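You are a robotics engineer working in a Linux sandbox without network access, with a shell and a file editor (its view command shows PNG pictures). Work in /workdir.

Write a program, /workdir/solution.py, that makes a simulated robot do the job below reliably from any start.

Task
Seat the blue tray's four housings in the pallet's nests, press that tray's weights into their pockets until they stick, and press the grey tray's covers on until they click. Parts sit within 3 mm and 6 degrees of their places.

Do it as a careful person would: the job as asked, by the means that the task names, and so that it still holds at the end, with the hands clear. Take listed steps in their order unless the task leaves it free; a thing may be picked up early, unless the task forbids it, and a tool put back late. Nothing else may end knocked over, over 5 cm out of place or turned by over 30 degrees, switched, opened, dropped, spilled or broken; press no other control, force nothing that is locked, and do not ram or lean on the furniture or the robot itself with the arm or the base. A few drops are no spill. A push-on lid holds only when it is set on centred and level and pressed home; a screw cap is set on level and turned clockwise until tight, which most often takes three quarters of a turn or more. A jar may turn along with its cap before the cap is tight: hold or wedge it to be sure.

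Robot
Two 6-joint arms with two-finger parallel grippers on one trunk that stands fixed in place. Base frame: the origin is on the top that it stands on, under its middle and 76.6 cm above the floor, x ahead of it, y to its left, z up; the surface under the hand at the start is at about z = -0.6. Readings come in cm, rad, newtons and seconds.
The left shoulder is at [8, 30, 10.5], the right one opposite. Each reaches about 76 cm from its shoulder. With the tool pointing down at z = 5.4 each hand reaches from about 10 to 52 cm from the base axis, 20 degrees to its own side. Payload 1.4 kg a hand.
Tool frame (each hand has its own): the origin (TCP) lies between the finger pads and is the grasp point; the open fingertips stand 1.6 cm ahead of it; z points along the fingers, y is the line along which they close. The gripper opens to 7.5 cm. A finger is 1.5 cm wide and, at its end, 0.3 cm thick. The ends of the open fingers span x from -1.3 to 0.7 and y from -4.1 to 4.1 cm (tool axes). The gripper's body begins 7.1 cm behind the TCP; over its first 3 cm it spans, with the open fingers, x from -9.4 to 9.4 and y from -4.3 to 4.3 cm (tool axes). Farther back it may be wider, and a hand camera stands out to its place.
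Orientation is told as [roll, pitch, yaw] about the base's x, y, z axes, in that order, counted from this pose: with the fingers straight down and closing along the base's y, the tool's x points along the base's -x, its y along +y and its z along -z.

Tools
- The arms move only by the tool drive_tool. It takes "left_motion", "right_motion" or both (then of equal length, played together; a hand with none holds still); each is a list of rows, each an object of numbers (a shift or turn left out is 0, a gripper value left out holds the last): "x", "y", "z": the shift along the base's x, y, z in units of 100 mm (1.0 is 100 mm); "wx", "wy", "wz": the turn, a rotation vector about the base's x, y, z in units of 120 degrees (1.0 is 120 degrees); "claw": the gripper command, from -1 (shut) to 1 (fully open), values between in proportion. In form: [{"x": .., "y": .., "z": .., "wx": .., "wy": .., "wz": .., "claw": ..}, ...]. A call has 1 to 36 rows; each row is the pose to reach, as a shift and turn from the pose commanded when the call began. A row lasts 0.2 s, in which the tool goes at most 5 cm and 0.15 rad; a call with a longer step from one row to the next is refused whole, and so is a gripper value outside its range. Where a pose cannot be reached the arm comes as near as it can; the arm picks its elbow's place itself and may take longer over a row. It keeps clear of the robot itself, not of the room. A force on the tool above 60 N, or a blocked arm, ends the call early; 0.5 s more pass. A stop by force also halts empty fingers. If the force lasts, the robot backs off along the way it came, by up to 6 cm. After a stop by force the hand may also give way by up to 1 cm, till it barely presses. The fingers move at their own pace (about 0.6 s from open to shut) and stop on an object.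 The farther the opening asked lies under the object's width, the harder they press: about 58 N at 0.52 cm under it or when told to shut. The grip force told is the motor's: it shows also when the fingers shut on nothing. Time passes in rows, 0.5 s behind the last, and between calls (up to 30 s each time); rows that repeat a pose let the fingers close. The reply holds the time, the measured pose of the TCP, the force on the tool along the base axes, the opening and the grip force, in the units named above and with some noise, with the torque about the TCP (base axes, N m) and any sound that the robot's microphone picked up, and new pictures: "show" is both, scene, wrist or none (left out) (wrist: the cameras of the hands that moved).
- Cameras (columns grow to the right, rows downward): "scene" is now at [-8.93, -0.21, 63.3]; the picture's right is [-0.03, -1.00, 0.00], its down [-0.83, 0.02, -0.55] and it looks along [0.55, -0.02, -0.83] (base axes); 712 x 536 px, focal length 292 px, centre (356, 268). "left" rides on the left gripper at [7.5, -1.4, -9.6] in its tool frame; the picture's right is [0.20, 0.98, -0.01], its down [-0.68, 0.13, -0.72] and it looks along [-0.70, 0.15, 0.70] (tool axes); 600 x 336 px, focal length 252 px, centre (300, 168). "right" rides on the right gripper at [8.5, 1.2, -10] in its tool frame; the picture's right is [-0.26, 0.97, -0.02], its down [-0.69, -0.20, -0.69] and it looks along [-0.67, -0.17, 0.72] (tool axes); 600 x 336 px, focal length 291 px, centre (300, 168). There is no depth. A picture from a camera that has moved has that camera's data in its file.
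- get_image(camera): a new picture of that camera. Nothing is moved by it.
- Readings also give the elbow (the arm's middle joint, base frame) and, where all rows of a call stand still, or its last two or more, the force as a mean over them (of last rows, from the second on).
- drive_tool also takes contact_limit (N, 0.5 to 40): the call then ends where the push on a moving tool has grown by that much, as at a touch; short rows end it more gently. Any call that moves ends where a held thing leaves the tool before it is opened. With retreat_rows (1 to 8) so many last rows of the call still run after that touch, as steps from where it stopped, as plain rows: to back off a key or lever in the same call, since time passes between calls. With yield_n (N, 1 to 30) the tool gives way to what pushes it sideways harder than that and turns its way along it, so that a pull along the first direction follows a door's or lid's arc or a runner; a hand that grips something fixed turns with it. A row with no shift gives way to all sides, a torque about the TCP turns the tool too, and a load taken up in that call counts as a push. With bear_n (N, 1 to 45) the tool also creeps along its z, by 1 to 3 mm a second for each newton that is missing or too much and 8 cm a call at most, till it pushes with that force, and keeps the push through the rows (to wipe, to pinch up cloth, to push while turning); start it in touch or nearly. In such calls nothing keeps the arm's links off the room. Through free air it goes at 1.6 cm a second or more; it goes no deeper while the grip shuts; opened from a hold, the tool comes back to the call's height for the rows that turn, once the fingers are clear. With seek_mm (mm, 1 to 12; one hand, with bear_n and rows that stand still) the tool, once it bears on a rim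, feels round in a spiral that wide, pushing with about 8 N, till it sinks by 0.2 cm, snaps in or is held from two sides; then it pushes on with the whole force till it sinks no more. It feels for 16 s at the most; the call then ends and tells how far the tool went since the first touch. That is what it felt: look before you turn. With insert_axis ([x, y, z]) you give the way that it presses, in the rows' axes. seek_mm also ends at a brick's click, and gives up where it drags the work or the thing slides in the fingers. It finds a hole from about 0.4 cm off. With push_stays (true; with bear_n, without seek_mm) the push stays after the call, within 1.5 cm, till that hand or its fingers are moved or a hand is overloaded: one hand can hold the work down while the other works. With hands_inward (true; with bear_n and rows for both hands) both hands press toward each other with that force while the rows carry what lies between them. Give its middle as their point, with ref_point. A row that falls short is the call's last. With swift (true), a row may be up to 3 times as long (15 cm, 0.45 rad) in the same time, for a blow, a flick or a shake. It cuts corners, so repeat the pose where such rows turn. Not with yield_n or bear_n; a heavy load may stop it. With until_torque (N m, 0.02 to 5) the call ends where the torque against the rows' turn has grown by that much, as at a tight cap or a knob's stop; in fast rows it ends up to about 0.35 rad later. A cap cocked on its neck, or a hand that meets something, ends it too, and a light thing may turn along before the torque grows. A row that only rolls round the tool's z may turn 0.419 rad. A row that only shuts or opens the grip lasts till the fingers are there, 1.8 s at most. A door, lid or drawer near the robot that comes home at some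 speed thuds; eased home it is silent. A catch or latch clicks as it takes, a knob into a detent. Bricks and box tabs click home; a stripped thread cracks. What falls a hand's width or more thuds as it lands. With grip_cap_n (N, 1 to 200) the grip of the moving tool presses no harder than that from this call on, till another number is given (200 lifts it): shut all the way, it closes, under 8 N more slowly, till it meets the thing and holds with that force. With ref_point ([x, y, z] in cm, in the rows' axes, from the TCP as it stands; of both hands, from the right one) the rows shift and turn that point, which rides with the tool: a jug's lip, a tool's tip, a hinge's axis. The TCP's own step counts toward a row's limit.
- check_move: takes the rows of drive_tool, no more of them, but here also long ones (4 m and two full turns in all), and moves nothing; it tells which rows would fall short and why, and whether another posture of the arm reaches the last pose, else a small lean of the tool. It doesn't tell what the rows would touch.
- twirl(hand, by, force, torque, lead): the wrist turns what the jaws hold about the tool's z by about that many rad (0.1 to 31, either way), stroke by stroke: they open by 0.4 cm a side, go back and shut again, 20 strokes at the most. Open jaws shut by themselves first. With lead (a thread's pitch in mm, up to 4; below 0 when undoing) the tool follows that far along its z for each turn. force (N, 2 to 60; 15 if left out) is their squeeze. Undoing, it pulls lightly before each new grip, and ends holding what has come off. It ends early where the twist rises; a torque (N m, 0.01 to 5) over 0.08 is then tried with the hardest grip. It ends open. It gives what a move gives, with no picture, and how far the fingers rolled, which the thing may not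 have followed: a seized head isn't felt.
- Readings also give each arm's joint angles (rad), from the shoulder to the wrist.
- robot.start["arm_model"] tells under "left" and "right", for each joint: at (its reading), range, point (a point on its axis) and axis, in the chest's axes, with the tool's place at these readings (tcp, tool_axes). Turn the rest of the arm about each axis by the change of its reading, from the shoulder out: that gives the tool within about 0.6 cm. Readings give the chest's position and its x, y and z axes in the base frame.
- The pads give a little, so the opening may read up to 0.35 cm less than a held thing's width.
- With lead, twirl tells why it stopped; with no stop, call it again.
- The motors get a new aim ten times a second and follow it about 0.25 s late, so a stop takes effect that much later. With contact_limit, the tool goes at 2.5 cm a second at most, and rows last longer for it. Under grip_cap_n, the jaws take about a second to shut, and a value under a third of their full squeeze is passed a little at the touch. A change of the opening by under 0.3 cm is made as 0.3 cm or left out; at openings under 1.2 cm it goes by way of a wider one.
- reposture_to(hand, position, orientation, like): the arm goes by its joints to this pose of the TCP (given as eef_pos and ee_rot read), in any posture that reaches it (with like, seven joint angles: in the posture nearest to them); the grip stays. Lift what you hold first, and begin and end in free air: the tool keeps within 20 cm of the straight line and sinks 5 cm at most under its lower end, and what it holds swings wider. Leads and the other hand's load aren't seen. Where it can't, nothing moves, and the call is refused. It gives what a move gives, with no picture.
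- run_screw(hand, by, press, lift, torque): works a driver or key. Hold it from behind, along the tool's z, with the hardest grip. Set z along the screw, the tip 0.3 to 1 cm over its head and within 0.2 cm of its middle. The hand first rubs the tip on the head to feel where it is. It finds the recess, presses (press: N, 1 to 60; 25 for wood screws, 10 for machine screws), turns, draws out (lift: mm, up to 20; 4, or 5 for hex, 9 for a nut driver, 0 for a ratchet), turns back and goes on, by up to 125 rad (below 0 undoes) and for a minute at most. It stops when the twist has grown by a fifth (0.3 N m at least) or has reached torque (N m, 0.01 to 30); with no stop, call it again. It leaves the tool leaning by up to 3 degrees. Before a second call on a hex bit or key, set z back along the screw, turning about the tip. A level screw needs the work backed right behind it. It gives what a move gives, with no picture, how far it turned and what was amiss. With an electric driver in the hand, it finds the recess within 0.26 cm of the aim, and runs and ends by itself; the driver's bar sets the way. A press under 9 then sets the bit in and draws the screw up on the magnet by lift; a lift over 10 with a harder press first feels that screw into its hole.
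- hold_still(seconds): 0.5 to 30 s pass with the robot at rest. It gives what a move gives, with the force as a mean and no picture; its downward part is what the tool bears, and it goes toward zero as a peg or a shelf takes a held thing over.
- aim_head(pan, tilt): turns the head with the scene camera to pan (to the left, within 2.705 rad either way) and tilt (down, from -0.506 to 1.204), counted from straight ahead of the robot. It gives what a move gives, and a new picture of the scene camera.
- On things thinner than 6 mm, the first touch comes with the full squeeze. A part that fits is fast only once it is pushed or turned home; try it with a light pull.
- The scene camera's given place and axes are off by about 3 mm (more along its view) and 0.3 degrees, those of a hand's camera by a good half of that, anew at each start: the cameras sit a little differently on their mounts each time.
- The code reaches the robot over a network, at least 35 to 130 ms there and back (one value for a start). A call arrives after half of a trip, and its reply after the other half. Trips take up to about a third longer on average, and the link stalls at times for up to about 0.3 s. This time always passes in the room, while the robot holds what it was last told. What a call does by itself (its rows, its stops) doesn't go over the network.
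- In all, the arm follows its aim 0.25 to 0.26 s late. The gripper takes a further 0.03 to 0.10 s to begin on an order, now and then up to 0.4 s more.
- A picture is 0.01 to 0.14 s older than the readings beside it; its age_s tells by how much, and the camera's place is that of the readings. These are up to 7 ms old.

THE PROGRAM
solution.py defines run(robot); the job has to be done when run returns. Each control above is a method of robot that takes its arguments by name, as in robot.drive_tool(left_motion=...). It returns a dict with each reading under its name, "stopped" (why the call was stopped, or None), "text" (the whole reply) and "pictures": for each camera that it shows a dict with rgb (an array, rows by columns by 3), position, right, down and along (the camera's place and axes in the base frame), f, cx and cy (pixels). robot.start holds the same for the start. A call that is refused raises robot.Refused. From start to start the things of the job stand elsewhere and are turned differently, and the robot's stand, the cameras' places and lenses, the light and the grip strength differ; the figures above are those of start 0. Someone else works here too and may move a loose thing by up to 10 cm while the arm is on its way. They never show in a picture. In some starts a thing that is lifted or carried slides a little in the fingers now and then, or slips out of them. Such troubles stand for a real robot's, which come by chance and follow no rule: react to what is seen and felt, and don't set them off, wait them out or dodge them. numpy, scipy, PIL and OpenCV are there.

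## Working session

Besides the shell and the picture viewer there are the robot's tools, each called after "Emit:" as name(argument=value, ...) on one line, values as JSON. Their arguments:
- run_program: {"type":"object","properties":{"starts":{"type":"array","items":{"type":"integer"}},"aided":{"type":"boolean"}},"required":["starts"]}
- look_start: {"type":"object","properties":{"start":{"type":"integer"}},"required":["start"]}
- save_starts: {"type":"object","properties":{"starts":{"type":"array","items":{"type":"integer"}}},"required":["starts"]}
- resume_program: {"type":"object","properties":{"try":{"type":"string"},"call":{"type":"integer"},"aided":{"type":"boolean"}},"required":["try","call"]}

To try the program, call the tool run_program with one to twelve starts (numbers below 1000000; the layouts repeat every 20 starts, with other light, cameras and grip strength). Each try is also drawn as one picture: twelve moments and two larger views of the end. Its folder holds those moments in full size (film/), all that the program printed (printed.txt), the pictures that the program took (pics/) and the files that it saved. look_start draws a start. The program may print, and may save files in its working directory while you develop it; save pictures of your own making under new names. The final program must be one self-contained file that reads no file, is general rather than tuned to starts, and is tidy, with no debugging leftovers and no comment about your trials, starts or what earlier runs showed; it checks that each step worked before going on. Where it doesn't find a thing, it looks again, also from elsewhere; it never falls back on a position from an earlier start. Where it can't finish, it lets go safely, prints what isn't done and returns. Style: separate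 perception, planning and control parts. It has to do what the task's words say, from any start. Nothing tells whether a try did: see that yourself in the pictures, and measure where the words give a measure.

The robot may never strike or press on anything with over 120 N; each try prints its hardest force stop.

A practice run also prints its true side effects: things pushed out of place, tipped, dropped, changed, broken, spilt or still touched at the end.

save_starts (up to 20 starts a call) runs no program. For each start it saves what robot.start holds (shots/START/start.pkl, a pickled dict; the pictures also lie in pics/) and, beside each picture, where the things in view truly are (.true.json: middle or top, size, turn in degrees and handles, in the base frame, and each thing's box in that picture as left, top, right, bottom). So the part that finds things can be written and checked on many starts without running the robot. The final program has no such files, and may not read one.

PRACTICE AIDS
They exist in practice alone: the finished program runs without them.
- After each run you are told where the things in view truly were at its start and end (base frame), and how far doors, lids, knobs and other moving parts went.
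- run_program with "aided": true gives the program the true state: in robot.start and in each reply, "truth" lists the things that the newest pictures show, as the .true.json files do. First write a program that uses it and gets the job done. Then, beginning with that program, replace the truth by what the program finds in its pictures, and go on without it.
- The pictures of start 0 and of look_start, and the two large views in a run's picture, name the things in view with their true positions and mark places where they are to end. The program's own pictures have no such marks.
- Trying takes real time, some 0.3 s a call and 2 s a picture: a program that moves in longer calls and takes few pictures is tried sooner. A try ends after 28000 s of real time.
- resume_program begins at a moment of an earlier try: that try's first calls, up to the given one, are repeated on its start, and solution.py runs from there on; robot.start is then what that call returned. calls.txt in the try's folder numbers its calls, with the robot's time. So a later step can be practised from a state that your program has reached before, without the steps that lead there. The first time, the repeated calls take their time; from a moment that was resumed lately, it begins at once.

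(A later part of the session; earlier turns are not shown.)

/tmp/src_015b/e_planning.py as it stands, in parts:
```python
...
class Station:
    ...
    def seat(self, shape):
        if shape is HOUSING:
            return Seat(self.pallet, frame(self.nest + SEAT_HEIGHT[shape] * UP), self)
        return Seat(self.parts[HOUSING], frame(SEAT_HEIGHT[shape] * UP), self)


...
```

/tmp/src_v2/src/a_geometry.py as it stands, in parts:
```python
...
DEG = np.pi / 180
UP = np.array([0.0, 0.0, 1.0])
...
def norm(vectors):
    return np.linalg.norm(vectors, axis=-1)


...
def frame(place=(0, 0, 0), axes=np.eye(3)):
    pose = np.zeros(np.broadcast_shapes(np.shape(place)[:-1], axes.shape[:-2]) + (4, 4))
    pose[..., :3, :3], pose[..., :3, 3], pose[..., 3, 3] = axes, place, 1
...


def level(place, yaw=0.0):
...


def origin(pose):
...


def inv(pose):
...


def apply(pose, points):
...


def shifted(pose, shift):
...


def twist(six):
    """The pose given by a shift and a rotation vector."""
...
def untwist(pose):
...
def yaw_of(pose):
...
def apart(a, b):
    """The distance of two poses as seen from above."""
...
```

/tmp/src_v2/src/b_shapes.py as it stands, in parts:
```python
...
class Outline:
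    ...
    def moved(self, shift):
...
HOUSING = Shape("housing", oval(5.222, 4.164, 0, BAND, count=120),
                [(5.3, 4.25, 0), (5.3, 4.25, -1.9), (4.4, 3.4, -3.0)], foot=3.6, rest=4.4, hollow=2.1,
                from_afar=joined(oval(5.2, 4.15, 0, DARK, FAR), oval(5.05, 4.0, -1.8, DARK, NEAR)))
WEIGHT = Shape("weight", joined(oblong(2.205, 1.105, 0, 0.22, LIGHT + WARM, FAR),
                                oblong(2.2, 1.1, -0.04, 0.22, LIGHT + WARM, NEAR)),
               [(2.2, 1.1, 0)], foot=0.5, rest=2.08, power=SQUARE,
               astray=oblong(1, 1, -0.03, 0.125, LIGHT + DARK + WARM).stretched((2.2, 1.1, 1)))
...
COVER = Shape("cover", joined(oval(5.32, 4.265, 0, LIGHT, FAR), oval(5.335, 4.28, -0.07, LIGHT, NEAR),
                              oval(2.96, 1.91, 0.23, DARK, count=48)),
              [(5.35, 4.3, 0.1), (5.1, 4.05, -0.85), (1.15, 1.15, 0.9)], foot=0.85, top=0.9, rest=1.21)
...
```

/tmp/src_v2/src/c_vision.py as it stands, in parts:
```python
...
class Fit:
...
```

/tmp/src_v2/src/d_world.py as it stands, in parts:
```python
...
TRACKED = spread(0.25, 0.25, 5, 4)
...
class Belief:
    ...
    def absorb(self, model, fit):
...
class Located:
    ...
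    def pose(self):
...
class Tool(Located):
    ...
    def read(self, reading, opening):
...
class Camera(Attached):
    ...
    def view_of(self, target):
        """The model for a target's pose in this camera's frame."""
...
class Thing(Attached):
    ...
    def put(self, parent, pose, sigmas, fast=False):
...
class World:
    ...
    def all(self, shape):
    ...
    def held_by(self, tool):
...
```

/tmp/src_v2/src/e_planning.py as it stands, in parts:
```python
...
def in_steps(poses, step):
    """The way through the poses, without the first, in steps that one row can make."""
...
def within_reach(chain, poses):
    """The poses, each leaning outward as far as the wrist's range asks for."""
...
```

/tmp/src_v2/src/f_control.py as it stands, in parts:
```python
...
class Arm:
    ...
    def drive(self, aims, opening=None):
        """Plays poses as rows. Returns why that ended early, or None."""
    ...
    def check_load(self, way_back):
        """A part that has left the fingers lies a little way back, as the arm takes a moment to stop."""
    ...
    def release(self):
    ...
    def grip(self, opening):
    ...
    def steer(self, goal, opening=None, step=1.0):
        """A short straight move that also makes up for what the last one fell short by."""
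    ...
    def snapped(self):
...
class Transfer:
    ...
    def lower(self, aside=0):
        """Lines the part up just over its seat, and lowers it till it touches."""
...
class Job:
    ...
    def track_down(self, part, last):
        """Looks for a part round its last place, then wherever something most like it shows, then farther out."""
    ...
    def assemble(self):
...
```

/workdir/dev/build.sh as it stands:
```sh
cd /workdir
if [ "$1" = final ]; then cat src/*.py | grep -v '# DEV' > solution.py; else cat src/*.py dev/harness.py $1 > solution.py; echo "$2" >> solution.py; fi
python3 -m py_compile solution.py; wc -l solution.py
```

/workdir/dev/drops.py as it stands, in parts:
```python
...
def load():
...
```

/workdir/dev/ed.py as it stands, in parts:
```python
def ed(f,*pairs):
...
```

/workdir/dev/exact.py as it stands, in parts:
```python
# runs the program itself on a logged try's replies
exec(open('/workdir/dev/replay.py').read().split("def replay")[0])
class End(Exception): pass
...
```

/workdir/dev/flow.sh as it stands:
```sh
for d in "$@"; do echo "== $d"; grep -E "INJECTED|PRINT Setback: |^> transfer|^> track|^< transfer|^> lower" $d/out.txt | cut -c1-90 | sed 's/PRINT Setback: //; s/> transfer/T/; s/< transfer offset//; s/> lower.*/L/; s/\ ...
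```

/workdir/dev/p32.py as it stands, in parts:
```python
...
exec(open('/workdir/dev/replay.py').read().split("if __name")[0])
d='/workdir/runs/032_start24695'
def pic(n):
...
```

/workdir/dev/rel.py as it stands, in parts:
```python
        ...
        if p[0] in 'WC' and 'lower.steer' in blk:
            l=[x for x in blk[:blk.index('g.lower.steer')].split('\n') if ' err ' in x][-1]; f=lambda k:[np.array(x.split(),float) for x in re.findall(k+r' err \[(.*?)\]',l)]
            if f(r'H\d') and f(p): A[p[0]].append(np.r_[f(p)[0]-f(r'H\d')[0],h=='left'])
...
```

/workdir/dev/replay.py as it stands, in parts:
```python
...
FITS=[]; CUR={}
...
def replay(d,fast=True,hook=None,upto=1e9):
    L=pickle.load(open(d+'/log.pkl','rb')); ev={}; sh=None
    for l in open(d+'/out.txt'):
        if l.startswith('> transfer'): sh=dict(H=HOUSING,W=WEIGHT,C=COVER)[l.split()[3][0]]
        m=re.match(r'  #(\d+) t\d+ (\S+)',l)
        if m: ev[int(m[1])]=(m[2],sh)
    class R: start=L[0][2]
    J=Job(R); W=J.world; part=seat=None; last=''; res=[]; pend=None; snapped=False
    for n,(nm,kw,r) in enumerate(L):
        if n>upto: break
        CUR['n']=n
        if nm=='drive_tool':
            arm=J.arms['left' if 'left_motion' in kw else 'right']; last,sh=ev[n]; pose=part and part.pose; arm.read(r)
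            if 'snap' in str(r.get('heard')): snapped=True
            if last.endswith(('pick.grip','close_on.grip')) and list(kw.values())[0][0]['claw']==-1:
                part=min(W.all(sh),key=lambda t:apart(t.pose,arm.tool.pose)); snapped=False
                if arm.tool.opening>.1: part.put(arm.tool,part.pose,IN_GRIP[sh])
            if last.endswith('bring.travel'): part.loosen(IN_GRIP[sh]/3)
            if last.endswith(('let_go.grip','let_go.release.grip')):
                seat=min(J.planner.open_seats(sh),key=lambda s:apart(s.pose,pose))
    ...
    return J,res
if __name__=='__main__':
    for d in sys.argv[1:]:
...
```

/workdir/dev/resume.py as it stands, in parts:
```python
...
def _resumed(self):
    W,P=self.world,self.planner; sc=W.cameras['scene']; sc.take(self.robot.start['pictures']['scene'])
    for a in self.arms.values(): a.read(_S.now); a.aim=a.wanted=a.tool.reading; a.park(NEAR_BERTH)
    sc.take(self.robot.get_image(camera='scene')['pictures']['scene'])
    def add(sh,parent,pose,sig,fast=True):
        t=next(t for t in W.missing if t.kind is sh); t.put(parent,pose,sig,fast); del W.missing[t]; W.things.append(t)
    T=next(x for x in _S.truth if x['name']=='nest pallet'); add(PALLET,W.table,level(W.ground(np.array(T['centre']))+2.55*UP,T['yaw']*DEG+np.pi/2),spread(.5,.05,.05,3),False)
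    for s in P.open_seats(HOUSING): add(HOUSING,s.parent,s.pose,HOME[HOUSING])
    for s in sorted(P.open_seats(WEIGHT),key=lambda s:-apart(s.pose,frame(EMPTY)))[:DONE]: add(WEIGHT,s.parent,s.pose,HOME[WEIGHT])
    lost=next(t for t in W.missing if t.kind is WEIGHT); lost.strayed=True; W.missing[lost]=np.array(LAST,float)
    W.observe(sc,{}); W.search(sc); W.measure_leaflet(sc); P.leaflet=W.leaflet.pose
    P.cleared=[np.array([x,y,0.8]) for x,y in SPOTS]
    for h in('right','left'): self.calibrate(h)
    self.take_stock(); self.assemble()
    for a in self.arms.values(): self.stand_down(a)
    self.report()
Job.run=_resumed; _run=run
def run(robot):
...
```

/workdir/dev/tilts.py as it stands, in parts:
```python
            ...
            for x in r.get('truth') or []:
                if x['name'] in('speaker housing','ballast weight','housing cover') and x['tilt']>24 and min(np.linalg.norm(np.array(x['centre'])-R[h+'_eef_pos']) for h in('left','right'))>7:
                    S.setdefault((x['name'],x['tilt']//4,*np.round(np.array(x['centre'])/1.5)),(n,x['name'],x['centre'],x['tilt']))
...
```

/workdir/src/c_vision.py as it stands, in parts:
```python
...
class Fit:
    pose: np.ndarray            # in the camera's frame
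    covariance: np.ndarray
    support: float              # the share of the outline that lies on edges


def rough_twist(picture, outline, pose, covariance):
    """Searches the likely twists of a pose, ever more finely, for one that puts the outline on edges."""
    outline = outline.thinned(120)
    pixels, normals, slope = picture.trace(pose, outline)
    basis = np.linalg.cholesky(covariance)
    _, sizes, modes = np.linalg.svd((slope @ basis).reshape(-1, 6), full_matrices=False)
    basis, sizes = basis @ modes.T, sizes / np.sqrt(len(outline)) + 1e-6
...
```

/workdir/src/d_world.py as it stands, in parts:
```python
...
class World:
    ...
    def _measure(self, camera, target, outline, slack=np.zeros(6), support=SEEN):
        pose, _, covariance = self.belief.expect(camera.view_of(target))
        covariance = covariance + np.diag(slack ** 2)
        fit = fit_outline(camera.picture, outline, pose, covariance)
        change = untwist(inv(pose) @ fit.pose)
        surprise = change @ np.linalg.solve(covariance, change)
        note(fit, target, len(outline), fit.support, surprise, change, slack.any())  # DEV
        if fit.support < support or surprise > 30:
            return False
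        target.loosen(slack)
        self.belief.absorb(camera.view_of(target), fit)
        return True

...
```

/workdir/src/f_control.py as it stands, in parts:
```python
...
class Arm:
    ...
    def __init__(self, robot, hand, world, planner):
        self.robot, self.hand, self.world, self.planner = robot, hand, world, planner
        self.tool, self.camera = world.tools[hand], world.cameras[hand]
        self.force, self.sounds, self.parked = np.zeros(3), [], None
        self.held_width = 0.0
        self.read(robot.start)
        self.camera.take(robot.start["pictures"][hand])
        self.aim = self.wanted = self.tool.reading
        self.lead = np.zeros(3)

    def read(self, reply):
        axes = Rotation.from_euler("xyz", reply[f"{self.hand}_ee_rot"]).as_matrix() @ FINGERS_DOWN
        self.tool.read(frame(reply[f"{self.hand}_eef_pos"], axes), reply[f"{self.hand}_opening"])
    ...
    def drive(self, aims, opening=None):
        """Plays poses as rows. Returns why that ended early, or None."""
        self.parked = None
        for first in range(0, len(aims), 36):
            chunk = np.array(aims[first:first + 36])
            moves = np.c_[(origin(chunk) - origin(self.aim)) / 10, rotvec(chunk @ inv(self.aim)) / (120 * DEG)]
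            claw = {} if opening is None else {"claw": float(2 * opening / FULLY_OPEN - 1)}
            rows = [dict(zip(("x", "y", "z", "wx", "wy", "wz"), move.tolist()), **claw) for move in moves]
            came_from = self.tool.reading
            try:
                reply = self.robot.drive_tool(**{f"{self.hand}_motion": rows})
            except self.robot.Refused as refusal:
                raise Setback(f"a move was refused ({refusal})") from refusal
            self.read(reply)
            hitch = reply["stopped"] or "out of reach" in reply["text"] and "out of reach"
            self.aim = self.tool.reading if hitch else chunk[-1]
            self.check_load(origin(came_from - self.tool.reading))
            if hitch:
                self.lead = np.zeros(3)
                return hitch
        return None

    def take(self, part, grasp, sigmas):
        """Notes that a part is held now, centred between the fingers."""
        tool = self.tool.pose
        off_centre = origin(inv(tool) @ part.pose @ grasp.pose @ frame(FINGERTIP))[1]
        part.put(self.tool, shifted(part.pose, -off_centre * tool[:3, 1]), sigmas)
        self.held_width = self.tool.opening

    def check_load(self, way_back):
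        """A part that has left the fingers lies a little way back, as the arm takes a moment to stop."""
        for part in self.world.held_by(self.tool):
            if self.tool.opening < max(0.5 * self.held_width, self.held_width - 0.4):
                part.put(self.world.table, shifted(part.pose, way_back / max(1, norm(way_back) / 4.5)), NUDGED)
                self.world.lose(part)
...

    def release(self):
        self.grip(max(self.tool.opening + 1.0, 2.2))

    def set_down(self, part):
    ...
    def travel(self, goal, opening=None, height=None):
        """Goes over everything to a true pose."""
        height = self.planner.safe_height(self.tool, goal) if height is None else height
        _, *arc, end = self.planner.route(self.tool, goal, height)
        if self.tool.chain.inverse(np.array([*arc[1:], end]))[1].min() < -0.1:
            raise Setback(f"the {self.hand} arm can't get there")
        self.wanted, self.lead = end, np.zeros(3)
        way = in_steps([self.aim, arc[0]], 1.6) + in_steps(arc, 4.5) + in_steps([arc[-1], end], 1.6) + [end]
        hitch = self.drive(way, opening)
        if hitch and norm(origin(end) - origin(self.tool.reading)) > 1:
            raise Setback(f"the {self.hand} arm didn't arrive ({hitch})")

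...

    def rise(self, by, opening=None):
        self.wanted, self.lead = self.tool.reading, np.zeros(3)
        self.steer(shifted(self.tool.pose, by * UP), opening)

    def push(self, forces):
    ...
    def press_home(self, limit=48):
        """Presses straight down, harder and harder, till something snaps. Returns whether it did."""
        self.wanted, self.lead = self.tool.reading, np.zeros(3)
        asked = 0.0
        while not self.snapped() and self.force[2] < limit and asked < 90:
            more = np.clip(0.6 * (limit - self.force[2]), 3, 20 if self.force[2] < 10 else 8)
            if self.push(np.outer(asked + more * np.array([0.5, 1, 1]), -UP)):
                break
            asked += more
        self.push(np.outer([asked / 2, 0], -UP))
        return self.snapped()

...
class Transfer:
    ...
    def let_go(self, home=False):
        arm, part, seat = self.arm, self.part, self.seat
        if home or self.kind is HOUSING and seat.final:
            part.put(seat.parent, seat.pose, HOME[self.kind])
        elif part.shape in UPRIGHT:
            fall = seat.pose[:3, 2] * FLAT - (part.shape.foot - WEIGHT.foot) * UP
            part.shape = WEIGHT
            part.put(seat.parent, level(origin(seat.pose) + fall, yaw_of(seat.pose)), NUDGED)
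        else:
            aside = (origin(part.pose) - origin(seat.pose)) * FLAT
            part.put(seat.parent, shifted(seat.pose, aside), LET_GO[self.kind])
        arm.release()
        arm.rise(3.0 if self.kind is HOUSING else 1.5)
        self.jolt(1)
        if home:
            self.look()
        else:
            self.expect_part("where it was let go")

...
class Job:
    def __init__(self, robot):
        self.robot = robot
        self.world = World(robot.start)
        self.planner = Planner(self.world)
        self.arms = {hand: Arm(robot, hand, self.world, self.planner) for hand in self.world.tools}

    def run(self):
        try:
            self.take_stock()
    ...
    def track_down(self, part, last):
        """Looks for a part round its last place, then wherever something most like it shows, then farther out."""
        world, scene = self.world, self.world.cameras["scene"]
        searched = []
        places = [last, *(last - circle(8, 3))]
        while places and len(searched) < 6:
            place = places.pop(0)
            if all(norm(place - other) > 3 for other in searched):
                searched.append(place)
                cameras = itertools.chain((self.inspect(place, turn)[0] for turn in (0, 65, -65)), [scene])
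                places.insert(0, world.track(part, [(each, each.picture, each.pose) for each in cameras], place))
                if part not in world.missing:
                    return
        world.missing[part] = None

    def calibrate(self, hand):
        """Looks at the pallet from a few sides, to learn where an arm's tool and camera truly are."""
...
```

```bash
cd /workdir && export OMP_NUM_THREADS=1 && grep -h "PRINT Setback" runs/02[025]_start{21,28,24,27,29,30,31,32,35}/out.txt 2>/dev/null | cut -c1-100 | head -40; python3 - <<'E'
s=open('dev/replay.py').read()
s=s.replace("        if m: ev[int(m[1])]=(m[2],sh)\n","        if m: ev[int(m[1])]=(m[2],sh); at=int(m[1])\n        if l.startswith('> track_down'): was=np.array(l.split('[')[1].split(']')[0].split(),float)\n        if l.startswith('PRINT Setback hunt'): jumps[at+2]=(sh,was,level(np.array(l.split('[')[1].split(']')[0].split(),float),float(l.split(']')[1].split()[0])*DEG))\n")
s=s.replace("ev={}; sh=None","ev={}; sh=None; jumps={}")
s=s.replace("        CUR['n']=n\n","        CUR['n']=n; CUR['next']=ev.get(n+1,('',))[0]\n        if n in jumps: min(W.all(jumps[n][0]),key=lambda t:apart(t.pose,frame(jumps[n][1]))).put(W.table,jumps[n][2],TRACKED)\n")
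open('dev/replay.py','w').write(s)
E
cat > dev/relerr.py <<'E'
exec(open('/workdir/dev/replay.py').read().split("if __name__")[0])
NM={'housing':'speaker housing','weight':'ballast weight','cover':'housing cover'}
def err(t,truth):
    c=apply(t.pose,[{'housing':[0,0,-1.8],'weight':[0,0,-.25],'cover':[0,0,.05]}[t.shape.name]])[0]
    x=min([x for x in truth if x['name']==NM[t.shape.name]],key=lambda x:norm(x['centre']-c)); tc=np.array(x['centre'])
    if t.shape is COVER: tc=tc-.22*np.array([np.cos(x['yaw']*DEG),np.sin(x['yaw']*DEG),0])
    return np.r_[c-tc,(yaw_of(t.pose)/DEG-x['yaw']+90)%180-90]
OUT=[]
for d in sys.argv[2:]:
    def hook(n,J,cam,seen,r,part=None):
        W=J.world
        if CUR['next']=='g.lower.steer' and cam.parent:
            for p in W.held_by(cam.parent):
                h=min(W.all(HOUSING),key=lambda t:apart(t.pose,p.pose))
                if p.shape is not HOUSING and apart(h.pose,p.pose)<2: OUT.append((d,n,p.shape.name,CUR['cam'],err(p,r['truth'])-err(h,r['truth'])))
    try: FITS.clear(); replay('/workdir/runs/'+d,hook=hook,upto=490 if '3319' in d else 1e9)
    except Exception as e: print(d,'broke',CUR['n'],repr(e))
pickle.dump(OUT,open(f'/tmp/rel_{sys.argv[1]}.pkl','wb'))
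E
cat > dev/relrun.sh <<'E'
cd /workdir; export OMP_NUM_THREADS=1
python3 dev/relerr.py $1a 020_start20 020_start22 020_start25 020_start34 025_start33 025_start36 033_start3319 022_start29 025_start31 025_start35 &
python3 dev/relerr.py $1b 025_start37 025_start38 025_start39 028_start100279 033_start24695 033_start650017 022_start30 022_start24 025_start32 022_start27 &
wait
E
cat > dev/relsum.py <<'E'
import pickle,sys,numpy as np
np.set_printoptions(precision=3,suppress=True,linewidth=200)
for v in sys.argv[1:]:
    O=sum([pickle.load(open(f'/tmp/rel_{v}{k}.pkl','rb')) for k in 'ab'],[])
    for k in('weight','cover'):
        e=np.array([o[4] for o in O if o[2]==k and abs(o[4][:2]).max()<1 and not(k=='cover' and o[0] in('033_start3319','022_start30'))]); r=np.hypot(*e[:,:2].T)
        print(v,k,len(e),'rms xy %.3f z %.3f yaw %.2f'%(np.sqrt((r**2).mean()),np.sqrt((e[:,2]**2).mean()),np.sqrt((e[:,3]**2).mean())),np.sort(r)[-5:])
    for d in('033_start3319','022_start30'): print('   ',d,np.array([np.hypot(*o[4][:2]) for o in O if o[0]==d and o[2]=='cover']).round(2))
E
time sh dev/relrun.sh base; python3 dev/relsum.py base
```

```text
PRINT Setback: a housing isn't where it was seen.
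PRINT Setback hunt [40.98 24.8   3.79] 51.92096712607113 1.3138479888358685 0.27771724522991265
PRINT Setback foreign? 0.9097556090153357 0.1500743112626024
PRINT Setback: a housing isn't where it was seen.
PRINT Setback hunt [32.02 28.82  4.05] -8.750248374715058 2.2632140208914824 0.3296146345674332
PRINT Setback foreign? 0.7548404373598733 0.14972915345969393
PRINT Setback: a housing isn't where it was seen.
PRINT Setback hunt [25.43 18.87  3.11] -24.706436972808586 4.1714934275683335 0.2720639256032295
PRINT Setback foreign? 0.9258838370636747 0.15186371466991888
PRINT Setback: the seat for a cover isn't where it was.
PRINT Setback: the seat for a housing isn't where it was.
PRINT Setback: the seat for a housing isn't where it was.
PRINT Setback: the seat for a housing isn't where it was.
PRINT Setback: the seat for a housing isn't where it was.
PRINT Setback: the seat for a cover isn't where it was.
PRINT Setback: the seat for a housing isn't where it was.
PRINT Setback: a housing isn't where it was seen.
PRINT Setback hunt [37.47 14.34  3.6 ] -11.537324063683704 3.1522434815014813 0.33611505678367415
PRINT Setback foreign? 0.8868682971380372 0.32313548302036615
PRINT Setback: a weight slipped out of the fingers.
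PRINT Setback hunt [53.37 14.08  1.44] -4.237179123895024 3.548975080627211 0.1358143348956586
PRINT Setback foreign? 0.42626953125 0.185546875
PRINT Setback: a weight slipped out of the fingers.
PRINT Setback hunt [53.65  8.84  1.26] -3.934508161005702 2.786849248459289 0.15916089172401576
PRINT Setback foreign? 0.2793121337890625 0.263397216796875
PRINT Setback: the seat for a cover isn't where it was.
PRINT Setback: a housing isn't where it was seen.
PRINT Setback hunt [40.35 14.54  3.43] 95.88413765250799 2.670035576369951 0.35059609178051704
PRINT Setback foreign? 0.8569395943858317 0.2233658456958269
PRINT Setback: a cover isn't where it was seen.
PRINT Setback hunt [ 36.29 -27.04   0.81] 19.926568835321117 1.7806715274514535 0.24547866058216447
PRINT Setback foreign? 0.8920545150208561 0.12071457191601365
PRINT Setback: a weight slipped out of the fingers.
PRINT Setback hunt [49.14 38.32  1.29] 16.51809858584393 6.0653329138417735 0.15826683557957974
PRINT Setback foreign? 0.6333465576171875 0.2163848876953125
022_start30 broke 286 ValueError('min() iterable argument is empty')
base weight 84 rms xy 0.103 z 0.074 yaw 0.85 [0.172 0.174 0.178 0.205 0.422]
base cover 78 rms xy 0.103 z 0.072 yaw 5.23 [0.189 0.201 0.213 0.243 0.255]
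    033_start3319 [0.06 0.02 0.23 0.28 0.29 0.36 0.36 0.38 0.44 0.31]
    022_start30 []
real	5m19.619s
user	10m18.065s
sys	0m3.240s
```

```bash
cd /workdir && export OMP_NUM_THREADS=1 && cat dev/ed.py && python3 - <<'E'
exec(open('dev/ed.py').read())
ed('c','''    support: float              # the share of the outline that lies on edges
''','''    support: float              # the share of the outline that lies on edges

    def tempered(self, pose, covariance):
        """Leans more on the expected pose where much of the outline is off the edges, as the rest may mislead."""
        share = 1 / (1 + ((1 - self.support) / 0.1) ** 2)
        knowledge = share * np.linalg.inv(self.covariance)
        covariance = np.linalg.inv(knowledge + (1 - share) * np.linalg.inv(covariance))
        return Fit(pose @ twist(covariance @ knowledge @ untwist(inv(pose) @ self.pose)), covariance, self.support)
''')
ed('d','self.belief.absorb(camera.view_of(target), fit)','self.belief.absorb(camera.view_of(target), fit.tempered(pose, covariance))')
E
sh dev/relrun.sh v1; python3 dev/relsum.py base v1
```

```text
def ed(f,*pairs):
    p='/workdir/'+(f if '/' in f else [x for x in __import__('glob').glob('src/*.py',root_dir='/workdir') if x.startswith('src/'+f)][0]); s=open(p).read()
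    for a,b in zip(pairs[::2],pairs[1::2]):
        assert s.count(a)==1,(s.count(a),a); s=s.replace(a,b)
    open(p,'w').write(s)
022_start30 broke 286 ValueError('min() iterable argument is empty')
base weight 84 rms xy 0.103 z 0.074 yaw 0.85 [0.172 0.174 0.178 0.205 0.422]
base cover 78 rms xy 0.103 z 0.072 yaw 5.23 [0.189 0.201 0.213 0.243 0.255]
    033_start3319 [0.06 0.02 0.23 0.28 0.29 0.36 0.36 0.38 0.44 0.31]
    022_start30 []
v1 weight 84 rms xy 0.102 z 0.072 yaw 0.79 [0.174 0.18  0.214 0.221 0.449]
v1 cover 78 rms xy 0.088 z 0.070 yaw 5.22 [0.153 0.156 0.177 0.191 0.222]
    033_start3319 [0.08 0.01 0.09 0.13 0.07 0.11 0.06 0.11 0.1  0.02]
    022_start30 []
```

```bash
cd /workdir && export OMP_NUM_THREADS=1 && SUB='thing.loosen(CREEP)|self.belief.renew(thing.slot, HOME[thing.shape], 0.97) if thing.fast else thing.loosen(CREEP)' sh dev/relrun.sh v2; python3 dev/relsum.py v2
```

```text
022_start30 broke 286 ValueError('min() iterable argument is empty')
v2 weight 84 rms xy 0.098 z 0.076 yaw 0.72 [0.157 0.161 0.167 0.212 0.452]
v2 cover 78 rms xy 0.089 z 0.061 yaw 5.23 [0.155 0.156 0.181 0.189 0.249]
    033_start3319 [0.08 0.01 0.06 0.1  0.05 0.08 0.03 0.09 0.07 0.03]
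    022_start30 []
```

```bash
cd /workdir && export OMP_NUM_THREADS=1 && python3 - <<'E'
exec(open('dev/ed.py').read())
ed('f',
'''        self.lead = np.zeros(3)

    def read(self, reply):''','''        self.lead = np.zeros(3)
        self.aim_is_off = False

    def read(self, reply):''',
'''            if hitch:
                self.lead = np.zeros(3)
                return hitch
        return None
''','''            if hitch:
                self.lead = np.zeros(3)
                self.aim_is_off |= norm(self.force) > 8
                return hitch
        return None

    def regain_aim(self):
        """A stop under load leaves the robot's aim beyond the reading. Going up and down freely shows how far."""
        if self.aim_is_off:
            self.aim_is_off, errors = False, []
            for by in (3.5, -1.0):
                end = within_reach(self.tool.chain, shifted(self.aim, by * UP)[None])[0]
                if self.drive(in_steps([self.aim, end], 1.0) + [end]):
                    return
                errors.append(untwist(inv(self.aim) @ self.tool.reading))
            self.aim = self.aim @ twist(np.mean(errors, axis=0))
''',
'''    def release(self):
        self.grip(max(self.tool.opening + 1.0, 2.2))
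''','''    def release(self, by=1.0):
        self.grip(max(self.tool.opening + by, 2.2))
''',
'''        """Goes over everything to a true pose."""
''','''        """Goes over everything to a true pose."""
        self.regain_aim()
''',
'''        self.wanted, self.lead = self.tool.reading, np.zeros(3)
        self.steer(shifted(self.tool.pose, by * UP), opening)
''','''        goal = shifted(self.tool.pose, by * UP)
        self.regain_aim()
        self.wanted, self.lead = self.tool.reading, np.zeros(3)
        self.steer(goal)
''',
'def rise(self, by, opening=None):','def rise(self, by):',
'''        arm.release()
''','''        # Opened any wider, the fingers would wedge between the posts in a housing.
        arm.release(0.55 if self.kind is WEIGHT and seat.final else 1.0)
''',
'''for hand in self.world.tools}

    def run(self):''','''for hand in self.world.tools}
        self.not_found = {}     # the last place of each part that was searched for in vain

    def run(self):''',
'''            self.assemble()
        except''','''            self.assemble()
            if self.search_again():
                self.assemble()
        except''',
'''        world.missing[part] = None

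''','''        world.missing[part], self.not_found[part] = None, last

    def search_again(self):
        """Looks once more for the lost parts, as what hid them may have moved. Returns whether any turned up."""
        lost = [part for part in self.not_found if part in self.world.missing]
        for part in lost:
            self.track_down(part, self.not_found[part])
        return any(part in self.world.things for part in lost)

''')
E
grep -n "rise(" src/*.py dev/inject.py dev/resume.py; cat dev/inject.py; SUB='self.support) / 0.1) ** 2|self.support) / 0.06) ** 2' sh dev/relrun.sh v3; python3 dev/relsum.py v3
```

```text
src/f_control.py:96:        self.rise(3)
src/f_control.py:131:    def rise(self, by):
src/f_control.py:229:            arm.rise(clear + 1)
src/f_control.py:234:        arm.rise(1.5)
src/f_control.py:313:        arm.rise(3.0 if self.kind is HOUSING else 1.5)
src/f_control.py:335:                self.arm.rise(1.5)
src/f_control.py:354:        arm.rise(3)

# ---- lets parts go on purpose during some carries
def _inject():
    drive=Arm.drive; st=dict(rng=None,done=set())
    def slippery(arm,aims,opening=None):
        held=arm.world.held_by(arm.tool)
        if held and any(f.name=='bring' for f in _tb.extract_stack()) and held[0] not in st['done']:
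            st['rng']=rng=st['rng'] or np.random.default_rng(int(abs(origin(arm.world.pallet.pose)[0])*1000)); st['done'].add(held[0])
            if rng.random()<DROP[held[0].shape.name]:
                k=int(rng.uniform(.2,.85)*len(aims)); aims=(list(aims)+[aims[-1]]*2)[:k+2]; came=arm.tool.reading
                moves=np.c_[(origin(np.array(aims))-origin(arm.aim))/10,rotvec(np.array(aims)@inv(arm.aim))/(120*DEG)]
                rows=[dict(zip(("x","y","z","wx","wy","wz"),m.tolist()),claw=-1. if i<k else float((arm.tool.opening+1.5)/3.75-1)) for i,m in enumerate(moves)]
                arm.read(arm.robot.drive_tool(**{arm.hand+'_motion':rows})); arm.aim=aims[-1]; arm.parked=None; _w('INJECTED',_nm(held[0]))
                arm.held_width=20; arm.check_load(origin(came-arm.tool.reading))
        return drive(arm,aims,opening)
    Arm.drive=slippery
_inject(); MOST_MOVES=70
022_start30 broke 286 ValueError('min() iterable argument is empty')
v3 weight 84 rms xy 0.100 z 0.072 yaw 0.75 [0.152 0.157 0.181 0.219 0.465]
v3 cover 78 rms xy 0.088 z 0.072 yaw 5.23 [0.157 0.162 0.168 0.198 0.226]
    033_start3319 [0.1  0.01 0.07 0.1  0.06 0.1  0.06 0.11 0.09 0.02]
    022_start30 []
```

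```bash
cd /workdir && export OMP_NUM_THREADS=1 && python3 - <<'E'
exec(open('dev/ed.py').read())
ed('f',
'''            self.check_load(origin(came_from - self.tool.reading))
            if hitch:
                self.lead = np.zeros(3)
                self.aim_is_off |= norm(self.force) > 8
''','''            if hitch and norm(self.force) > 8:
                self.aim_is_off = True
            self.check_load(origin(came_from - self.tool.reading))
            if hitch:
                self.lead = np.zeros(3)
''',
'''np.array([0.5, 1, 1]), -UP)):
                break
''','''np.array([0.5, 1, 1]), -UP)):
                return self.snapped()
''')
import pickle,numpy as np
for o in sum([pickle.load(open(f'/tmp/rel_v1{k}.pkl','rb')) for k in 'ab'],[]):
    if np.hypot(*o[4][:2])>.2 or abs(o[4][3])>2.5: print(*o[:4],o[4].round(2))
E
cat > dev/inject3.py <<'E'

# ---- presses on after every third snap, till the force stop
def _inject3():
    press=Arm.press_home; count=itertools.count()
    def hard(arm):
        if next(count)%3: return press(arm)
        arm.snapped=lambda:False; press(arm,limit=64); del arm.snapped
        return arm.snapped()
    Arm.press_home=hard
_inject3()
E
sh dev/build.sh dev/inject3.py
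```

```text
020_start34 107 weight left [-0.45 -0.01 -0.14 -1.02]
020_start34 246 weight left [-0.21  0.01  0.02  0.79]
022_start29 348 cover right [ 3.000e-02 -2.200e-01 -1.100e-01 -4.566e+01]
022_start30 248 weight left [ 0.21  0.07 -0.17  0.86]
1936 solution.py
```

Emit:
run_program(starts=[650017,24695,3319,30], aided=true)

```text
start 650017: the program ran to its end; ended at 1009 s after 457 calls; force stops 2, the hardest at 62 N; side effects: none; picture: runs/036_start650017/film.png
truly, at the start (base frame, cm): nest pallet middle [32.7, 1.1, 0.4], turned -89.0 degrees; speaker housing middle [24.6, 21.3, 1.7], turned 28.0 degrees; speaker housing middle [25.0, 31.4, 1.7], turned -162.0 degrees; speaker housing middle [39.3, 21.3, 1.7], turned 116.0 degrees; speaker housing middle [37.2, 33.3, 1.7], turned -163.0 degrees; ballast weight middle [48.0, 19.2, 1.0], turned -4.0 degrees; housing cover middle [36.8, -17.7, 0.4], turned -92.0 degrees; ballast weight middle [47.5, 24.6, 1.0], turned 7.0 degrees; housing cover middle [38.3, -28.8, 0.4], turned -168.0 degrees; ballast weight middle [47.4, 29.5, 1.0], turned 13.0 degrees; housing cover middle [22.0, -16.4, 0.5], turned 177.0 degrees; ballast weight middle [48.0, 34.3, 1.0], turned -166.0 degrees; housing cover middle [23.8, -30.3, 0.4], turned -8.0 degrees; housing tray middle [34.8, 26.8, 0.1], turned 90.0 degrees; work board middle [40.5, 36.9, -0.7], turned -89.0 degrees; cover tray middle [30.8, -24.1, -0.4], turned -82.0 degrees
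truly, at the end (base frame, cm): nest pallet middle [32.7, 1.1, 0.4], turned -89.0 degrees; speaker housing middle [8.7, 66.4, 0.9], turned 85.0 degrees; speaker housing middle [26.3, 6.2, 2.1], turned -178.0 degrees; speaker housing middle [26.6, -4.3, 2.1], turned -179.0 degrees; speaker housing middle [38.8, 6.6, 2.1], turned -179.0 degrees; ballast weight middle [8.6, 66.0, 1.1], turned 85.0 degrees; housing cover middle [38.6, 6.5, 4.3], turned -179.0 degrees; housing cover middle [26.1, 6.2, 4.3], turned -179.0 degrees; housing cover middle [26.4, -4.3, 4.3], turned -179.0 degrees; housing cover middle [23.8, -30.3, 0.4], turned -8.0 degrees; steel weight middle [26.4, -53.9, 0.7], turned -63.0 degrees; steel weight middle [26.5, -50.5, 0.4], turned 2.0 degrees; steel weight middle [26.5, -47.1, 0.7], turned 44.0 degrees; steel weight middle [27.7, -48.0, 1.1], turned 31.0 degrees; steel weight middle [30.3, -50.8, 1.1], turned -166.0 degrees; steel weight middle [31.1, -49.9, 1.7], turned -60.0 degrees
truly, parts that move: counter reset button slides from 0 (shut) to 4 (open) mm: -0 at the start, -0 to -0 on the way, -0 at the end; emergency stop knob slides from 0 (shut) to 9 (open) mm: 0 at the start, 0 to 0 on the way, 0 at the end
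Not done: 1 weight(s), 1 cover(s)
real 1514 cpu 381

start 24695: the program ran to its end; ended at 560 s after 387 calls; force stops 3, the hardest at 65 N; side effects: none; picture: runs/036_start24695/film.png
truly, at the start (base frame, cm): nest pallet middle [33.9, 5.6, 0.7], turned -86.0 degrees; speaker housing middle [26.4, 27.2, 2.0], turned 5.0 degrees; speaker housing middle [23.6, 38.9, 2.0], turned -148.0 degrees; speaker housing middle [39.1, 27.7, 2.0], turned 178.0 degrees; speaker housing middle [36.8, 38.5, 2.0], turned 64.0 degrees; ballast weight middle [49.1, 27.3, 1.2], turned -178.0 degrees; housing cover middle [41.5, -12.9, 0.7], turned 34.0 degrees; ballast weight middle [48.5, 33.0, 1.2], turned 2.0 degrees; housing cover middle [42.8, -24.1, 0.7], turned -173.0 degrees; ballast weight middle [47.9, 38.0, 1.2], turned 9.0 degrees; housing cover middle [28.8, -12.7, 0.7], turned -150.0 degrees; ballast weight middle [47.0, 42.9, 1.2], turned 176.0 degrees; housing cover middle [31.0, -24.4, 0.7], turned 110.0 degrees; housing tray middle [35.8, 33.3, 0.4], turned 98.0 degrees; steel weight middle [40.2, -37.4, 1.0], turned 1.0 degrees; steel weight middle [40.0, -40.6, 0.7], turned -48.0 degrees
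truly, at the end (base frame, cm): nest pallet middle [33.9, 5.6, 0.7], turned -86.0 degrees; speaker housing middle [28.0, 0.0, 2.4], turned 4.0 degrees; speaker housing middle [27.3, 10.5, 2.4], turned -176.0 degrees; speaker housing middle [40.4, 1.0, 2.4], turned -177.0 degrees; speaker housing middle [39.6, 11.3, 2.4], turned 5.0 degrees; ballast weight middle [40.4, 1.0, 2.4], turned -176.0 degrees; housing cover middle [27.1, 10.4, 4.5], turned -175.0 degrees; housing cover middle [40.6, 1.0, 4.5], turned 2.0 degrees; housing cover middle [39.8, 11.3, 4.5], turned 5.0 degrees; housing cover middle [27.8, 0.0, 4.5], turned -176.0 degrees; steel weight middle [32.7, -47.9, 0.9], turned -58.0 degrees; steel weight middle [32.4, -44.4, 0.7], turned 7.0 degrees; steel weight middle [34.9, -52.4, 0.7], turned 20.0 degrees; steel weight middle [35.8, -54.9, 1.5], turned -39.0 degrees; steel weight middle [32.2, -41.1, 0.9], turned 49.0 degrees; steel weight middle [36.6, -52.3, 1.8], turned 91.0 degrees
truly, parts that move: kitchen scale tare button slides from 0 (shut) to 2 (open) mm: -0 at the start, -0 to -0 on the way, -0 at the end
All housings are seated, with their weights stuck and their covers clicked on.
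real 742 cpu 80

start 3319: the program ran to its end; ended at 2051 s after 770 calls; force stops 2, the hardest at 64 N; side effects: none; picture: runs/036_start3319/film.png
truly, at the start (base frame, cm): nest pallet middle [31.4, -10.0, 0.7], turned -88.0 degrees; speaker housing middle [30.2, 11.4, 2.0], turned 152.0 degrees; speaker housing middle [29.7, 22.2, 2.0], turned 42.0 degrees; speaker housing middle [41.9, 11.0, 2.0], turned 49.0 degrees; speaker housing middle [42.5, 21.9, 2.0], turned 26.0 degrees; ballast weight middle [51.4, 6.5, 1.3], turned 154.0 degrees; housing cover middle [35.3, -29.3, 0.7], turned 53.0 degrees; ballast weight middle [51.8, 12.5, 1.3], turned 170.0 degrees; housing cover middle [37.5, -41.1, 0.7], turned 25.0 degrees; ballast weight middle [52.1, 17.0, 1.3], turned -15.0 degrees; housing cover middle [23.7, -28.7, 0.7], turned 95.0 degrees; ballast weight middle [52.8, 22.0, 1.3], turned 168.0 degrees; housing cover middle [23.9, -40.0, 0.7], turned -17.0 degrees; mobile phone middle [43.3, 32.2, 0.3], turned -94.0 degrees; work board middle [45.2, 25.6, -0.4], turned -95.0 degrees; cover tray middle [29.8, -34.7, -0.1], turned -94.0 degrees
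truly, at the end (base frame, cm): nest pallet middle [31.4, -10.0, 0.7], turned -88.0 degrees; speaker housing middle [37.8, -15.1, 2.4], turned -178.0 degrees; speaker housing middle [25.0, -4.9, 2.4], turned 2.0 degrees; speaker housing middle [37.4, -4.7, 2.4], turned 0.0 degrees; housing cover middle [37.6, -4.7, 4.6], turned 0.0 degrees; ballast weight middle [24.6, -15.9, 0.9], turned 175.0 degrees; housing cover middle [37.5, -41.1, 0.7], turned 25.0 degrees; housing cover middle [24.8, -4.9, 4.6], turned -177.0 degrees; housing cover middle [23.9, -40.0, 0.7], turned -17.0 degrees; steel weight middle [22.6, -56.5, 1.0], turned 38.0 degrees; steel weight middle [23.7, -57.5, 1.3], turned 26.0 degrees; steel weight middle [22.3, -59.8, 0.7], turned -4.0 degrees; steel weight middle [27.5, -57.5, 1.4], turned 34.0 degrees; steel weight middle [26.9, -59.7, 2.0], turned -66.0 degrees; steel weight middle [26.0, -60.5, 1.4], turned -172.0 degrees; steel weight middle [21.8, -63.2, 1.0], turned -69.0 degrees
truly, parts that move: emergency stop knob slides from 0 (shut) to 9 (open) mm: 0 at the start, 0 to 0 on the way, 0 at the end; counter reset button slides from 0 (shut) to 4 (open) mm: -0 at the start, -0 to -0 on the way, -0 at the end
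Not done: 2 weight(s), 2 cover(s)
real 2771 cpu 951

start 30: the program ran to its end; ended at 610 s after 412 calls; force stops 3, the hardest at 66 N; side effects: none; picture: runs/036_start30/film.png
truly, at the start (base frame, cm): nest pallet middle [34.0, -8.3, 0.7], turned -96.0 degrees; speaker housing middle [31.1, 13.0, 2.0], turned -29.0 degrees; speaker housing middle [33.2, 23.5, 2.0], turned 5.0 degrees; speaker housing middle [43.3, 11.1, 2.0], turned -147.0 degrees; speaker housing middle [46.4, 22.9, 2.0], turned 53.0 degrees; ballast weight middle [53.4, 8.5, 1.2], turned 179.0 degrees; housing cover middle [37.5, -26.7, 0.7], turned -47.0 degrees; ballast weight middle [53.6, 14.2, 1.2], turned 175.0 degrees; housing cover middle [38.8, -38.0, 0.7], turned 36.0 degrees; ballast weight middle [54.9, 18.9, 1.2], turned -38.0 degrees; housing cover middle [25.5, -25.4, 0.7], turned -52.0 degrees; ballast weight middle [55.3, 24.2, 1.2], turned 5.0 degrees; housing cover middle [23.9, -36.9, 0.7], turned 125.0 degrees; mobile phone middle [45.6, 34.0, 0.3], turned -95.0 degrees; work board middle [47.3, 27.3, -0.4], turned -96.0 degrees; cover tray middle [31.1, -31.8, -0.1], turned -97.0 degrees
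truly, at the end (base frame, cm): nest pallet middle [34.0, -8.3, 0.7], turned -96.0 degrees; speaker housing middle [39.5, -14.1, 2.4], turned 174.0 degrees; speaker housing middle [28.3, -2.6, 2.4], turned -6.0 degrees; speaker housing middle [27.2, -12.9, 2.4], turned 174.0 degrees; speaker housing middle [40.6, -3.8, 2.4], turned -6.0 degrees; ballast weight middle [39.5, -14.1, 2.5], turned 172.0 degrees; housing cover middle [39.7, -14.1, 4.5], turned -7.0 degrees; housing cover middle [40.4, -3.8, 4.5], turned 174.0 degrees; housing cover middle [28.5, -2.6, 4.5], turned -6.0 degrees; ballast weight middle [28.3, -2.6, 2.5], turned -6.0 degrees; housing cover middle [27.0, -12.9, 4.5], turned 172.0 degrees; steel weight middle [22.8, -54.2, 1.0], turned 36.0 degrees; steel weight middle [23.8, -55.3, 1.3], turned 24.0 degrees; steel weight middle [22.3, -57.5, 0.7], turned -5.0 degrees; steel weight middle [27.0, -57.5, 2.0], turned -67.0 degrees; steel weight middle [27.6, -55.3, 1.4], turned 32.0 degrees
truly, parts that move: kitchen scale tare button slides from 0 (shut) to 2 (open) mm: -0 at the start, -0 to -0 on the way, -0 at the end
All housings are seated, with their weights stuck and their covers clicked on.
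real 839 cpu 109
```

```bash
cd /workdir; sh dev/flow.sh runs/036_start650017 | tail -80; wc -l src/*
```

```text
== runs/036_start650017

T left H3 [2 | L |  [ 0.04 -0.    0.04  0.63] [ 0.    0.03 -0.  ]
T left H5 [3 | L |  [0.02 0.   0.07 0.09] [-0.01 -0.01  0.  ]
T left H2 [3 | L |  [0.03 0.01 0.05 0.24] [0.03 0.01 0.01]
T left H4 [2 | a housing isn't where it was seen. | > track_down [25.28 31.44 -0.82]
T left H4 [2 | L |  [ 0.02 -0.    0.06  1.5 ] [ 0.01 -0.   -0.  ]
T left W7 [2 | L |  ok
T left W6 [2 | L |  ok
T left W9 [3 | L |  [0.42 0.55 2.56 0.15] [0.4  0.12 0.55]
T right W9 [ | a weight isn't where it was seen. | > track_down [39.69 -3.94 -0.83]
T left W8 [3 | L |  ok
T right C12  | L |  ok
T right C13  | L |  ok
T right C11  | L |  ok | > track_down [39.69 -3.94 -0.83]
  153 src/a_geometry.py
  195 src/b_shapes.py
  297 src/c_vision.py
  401 src/d_world.py
  297 src/e_planning.py
  508 src/f_control.py
 1851 total
```

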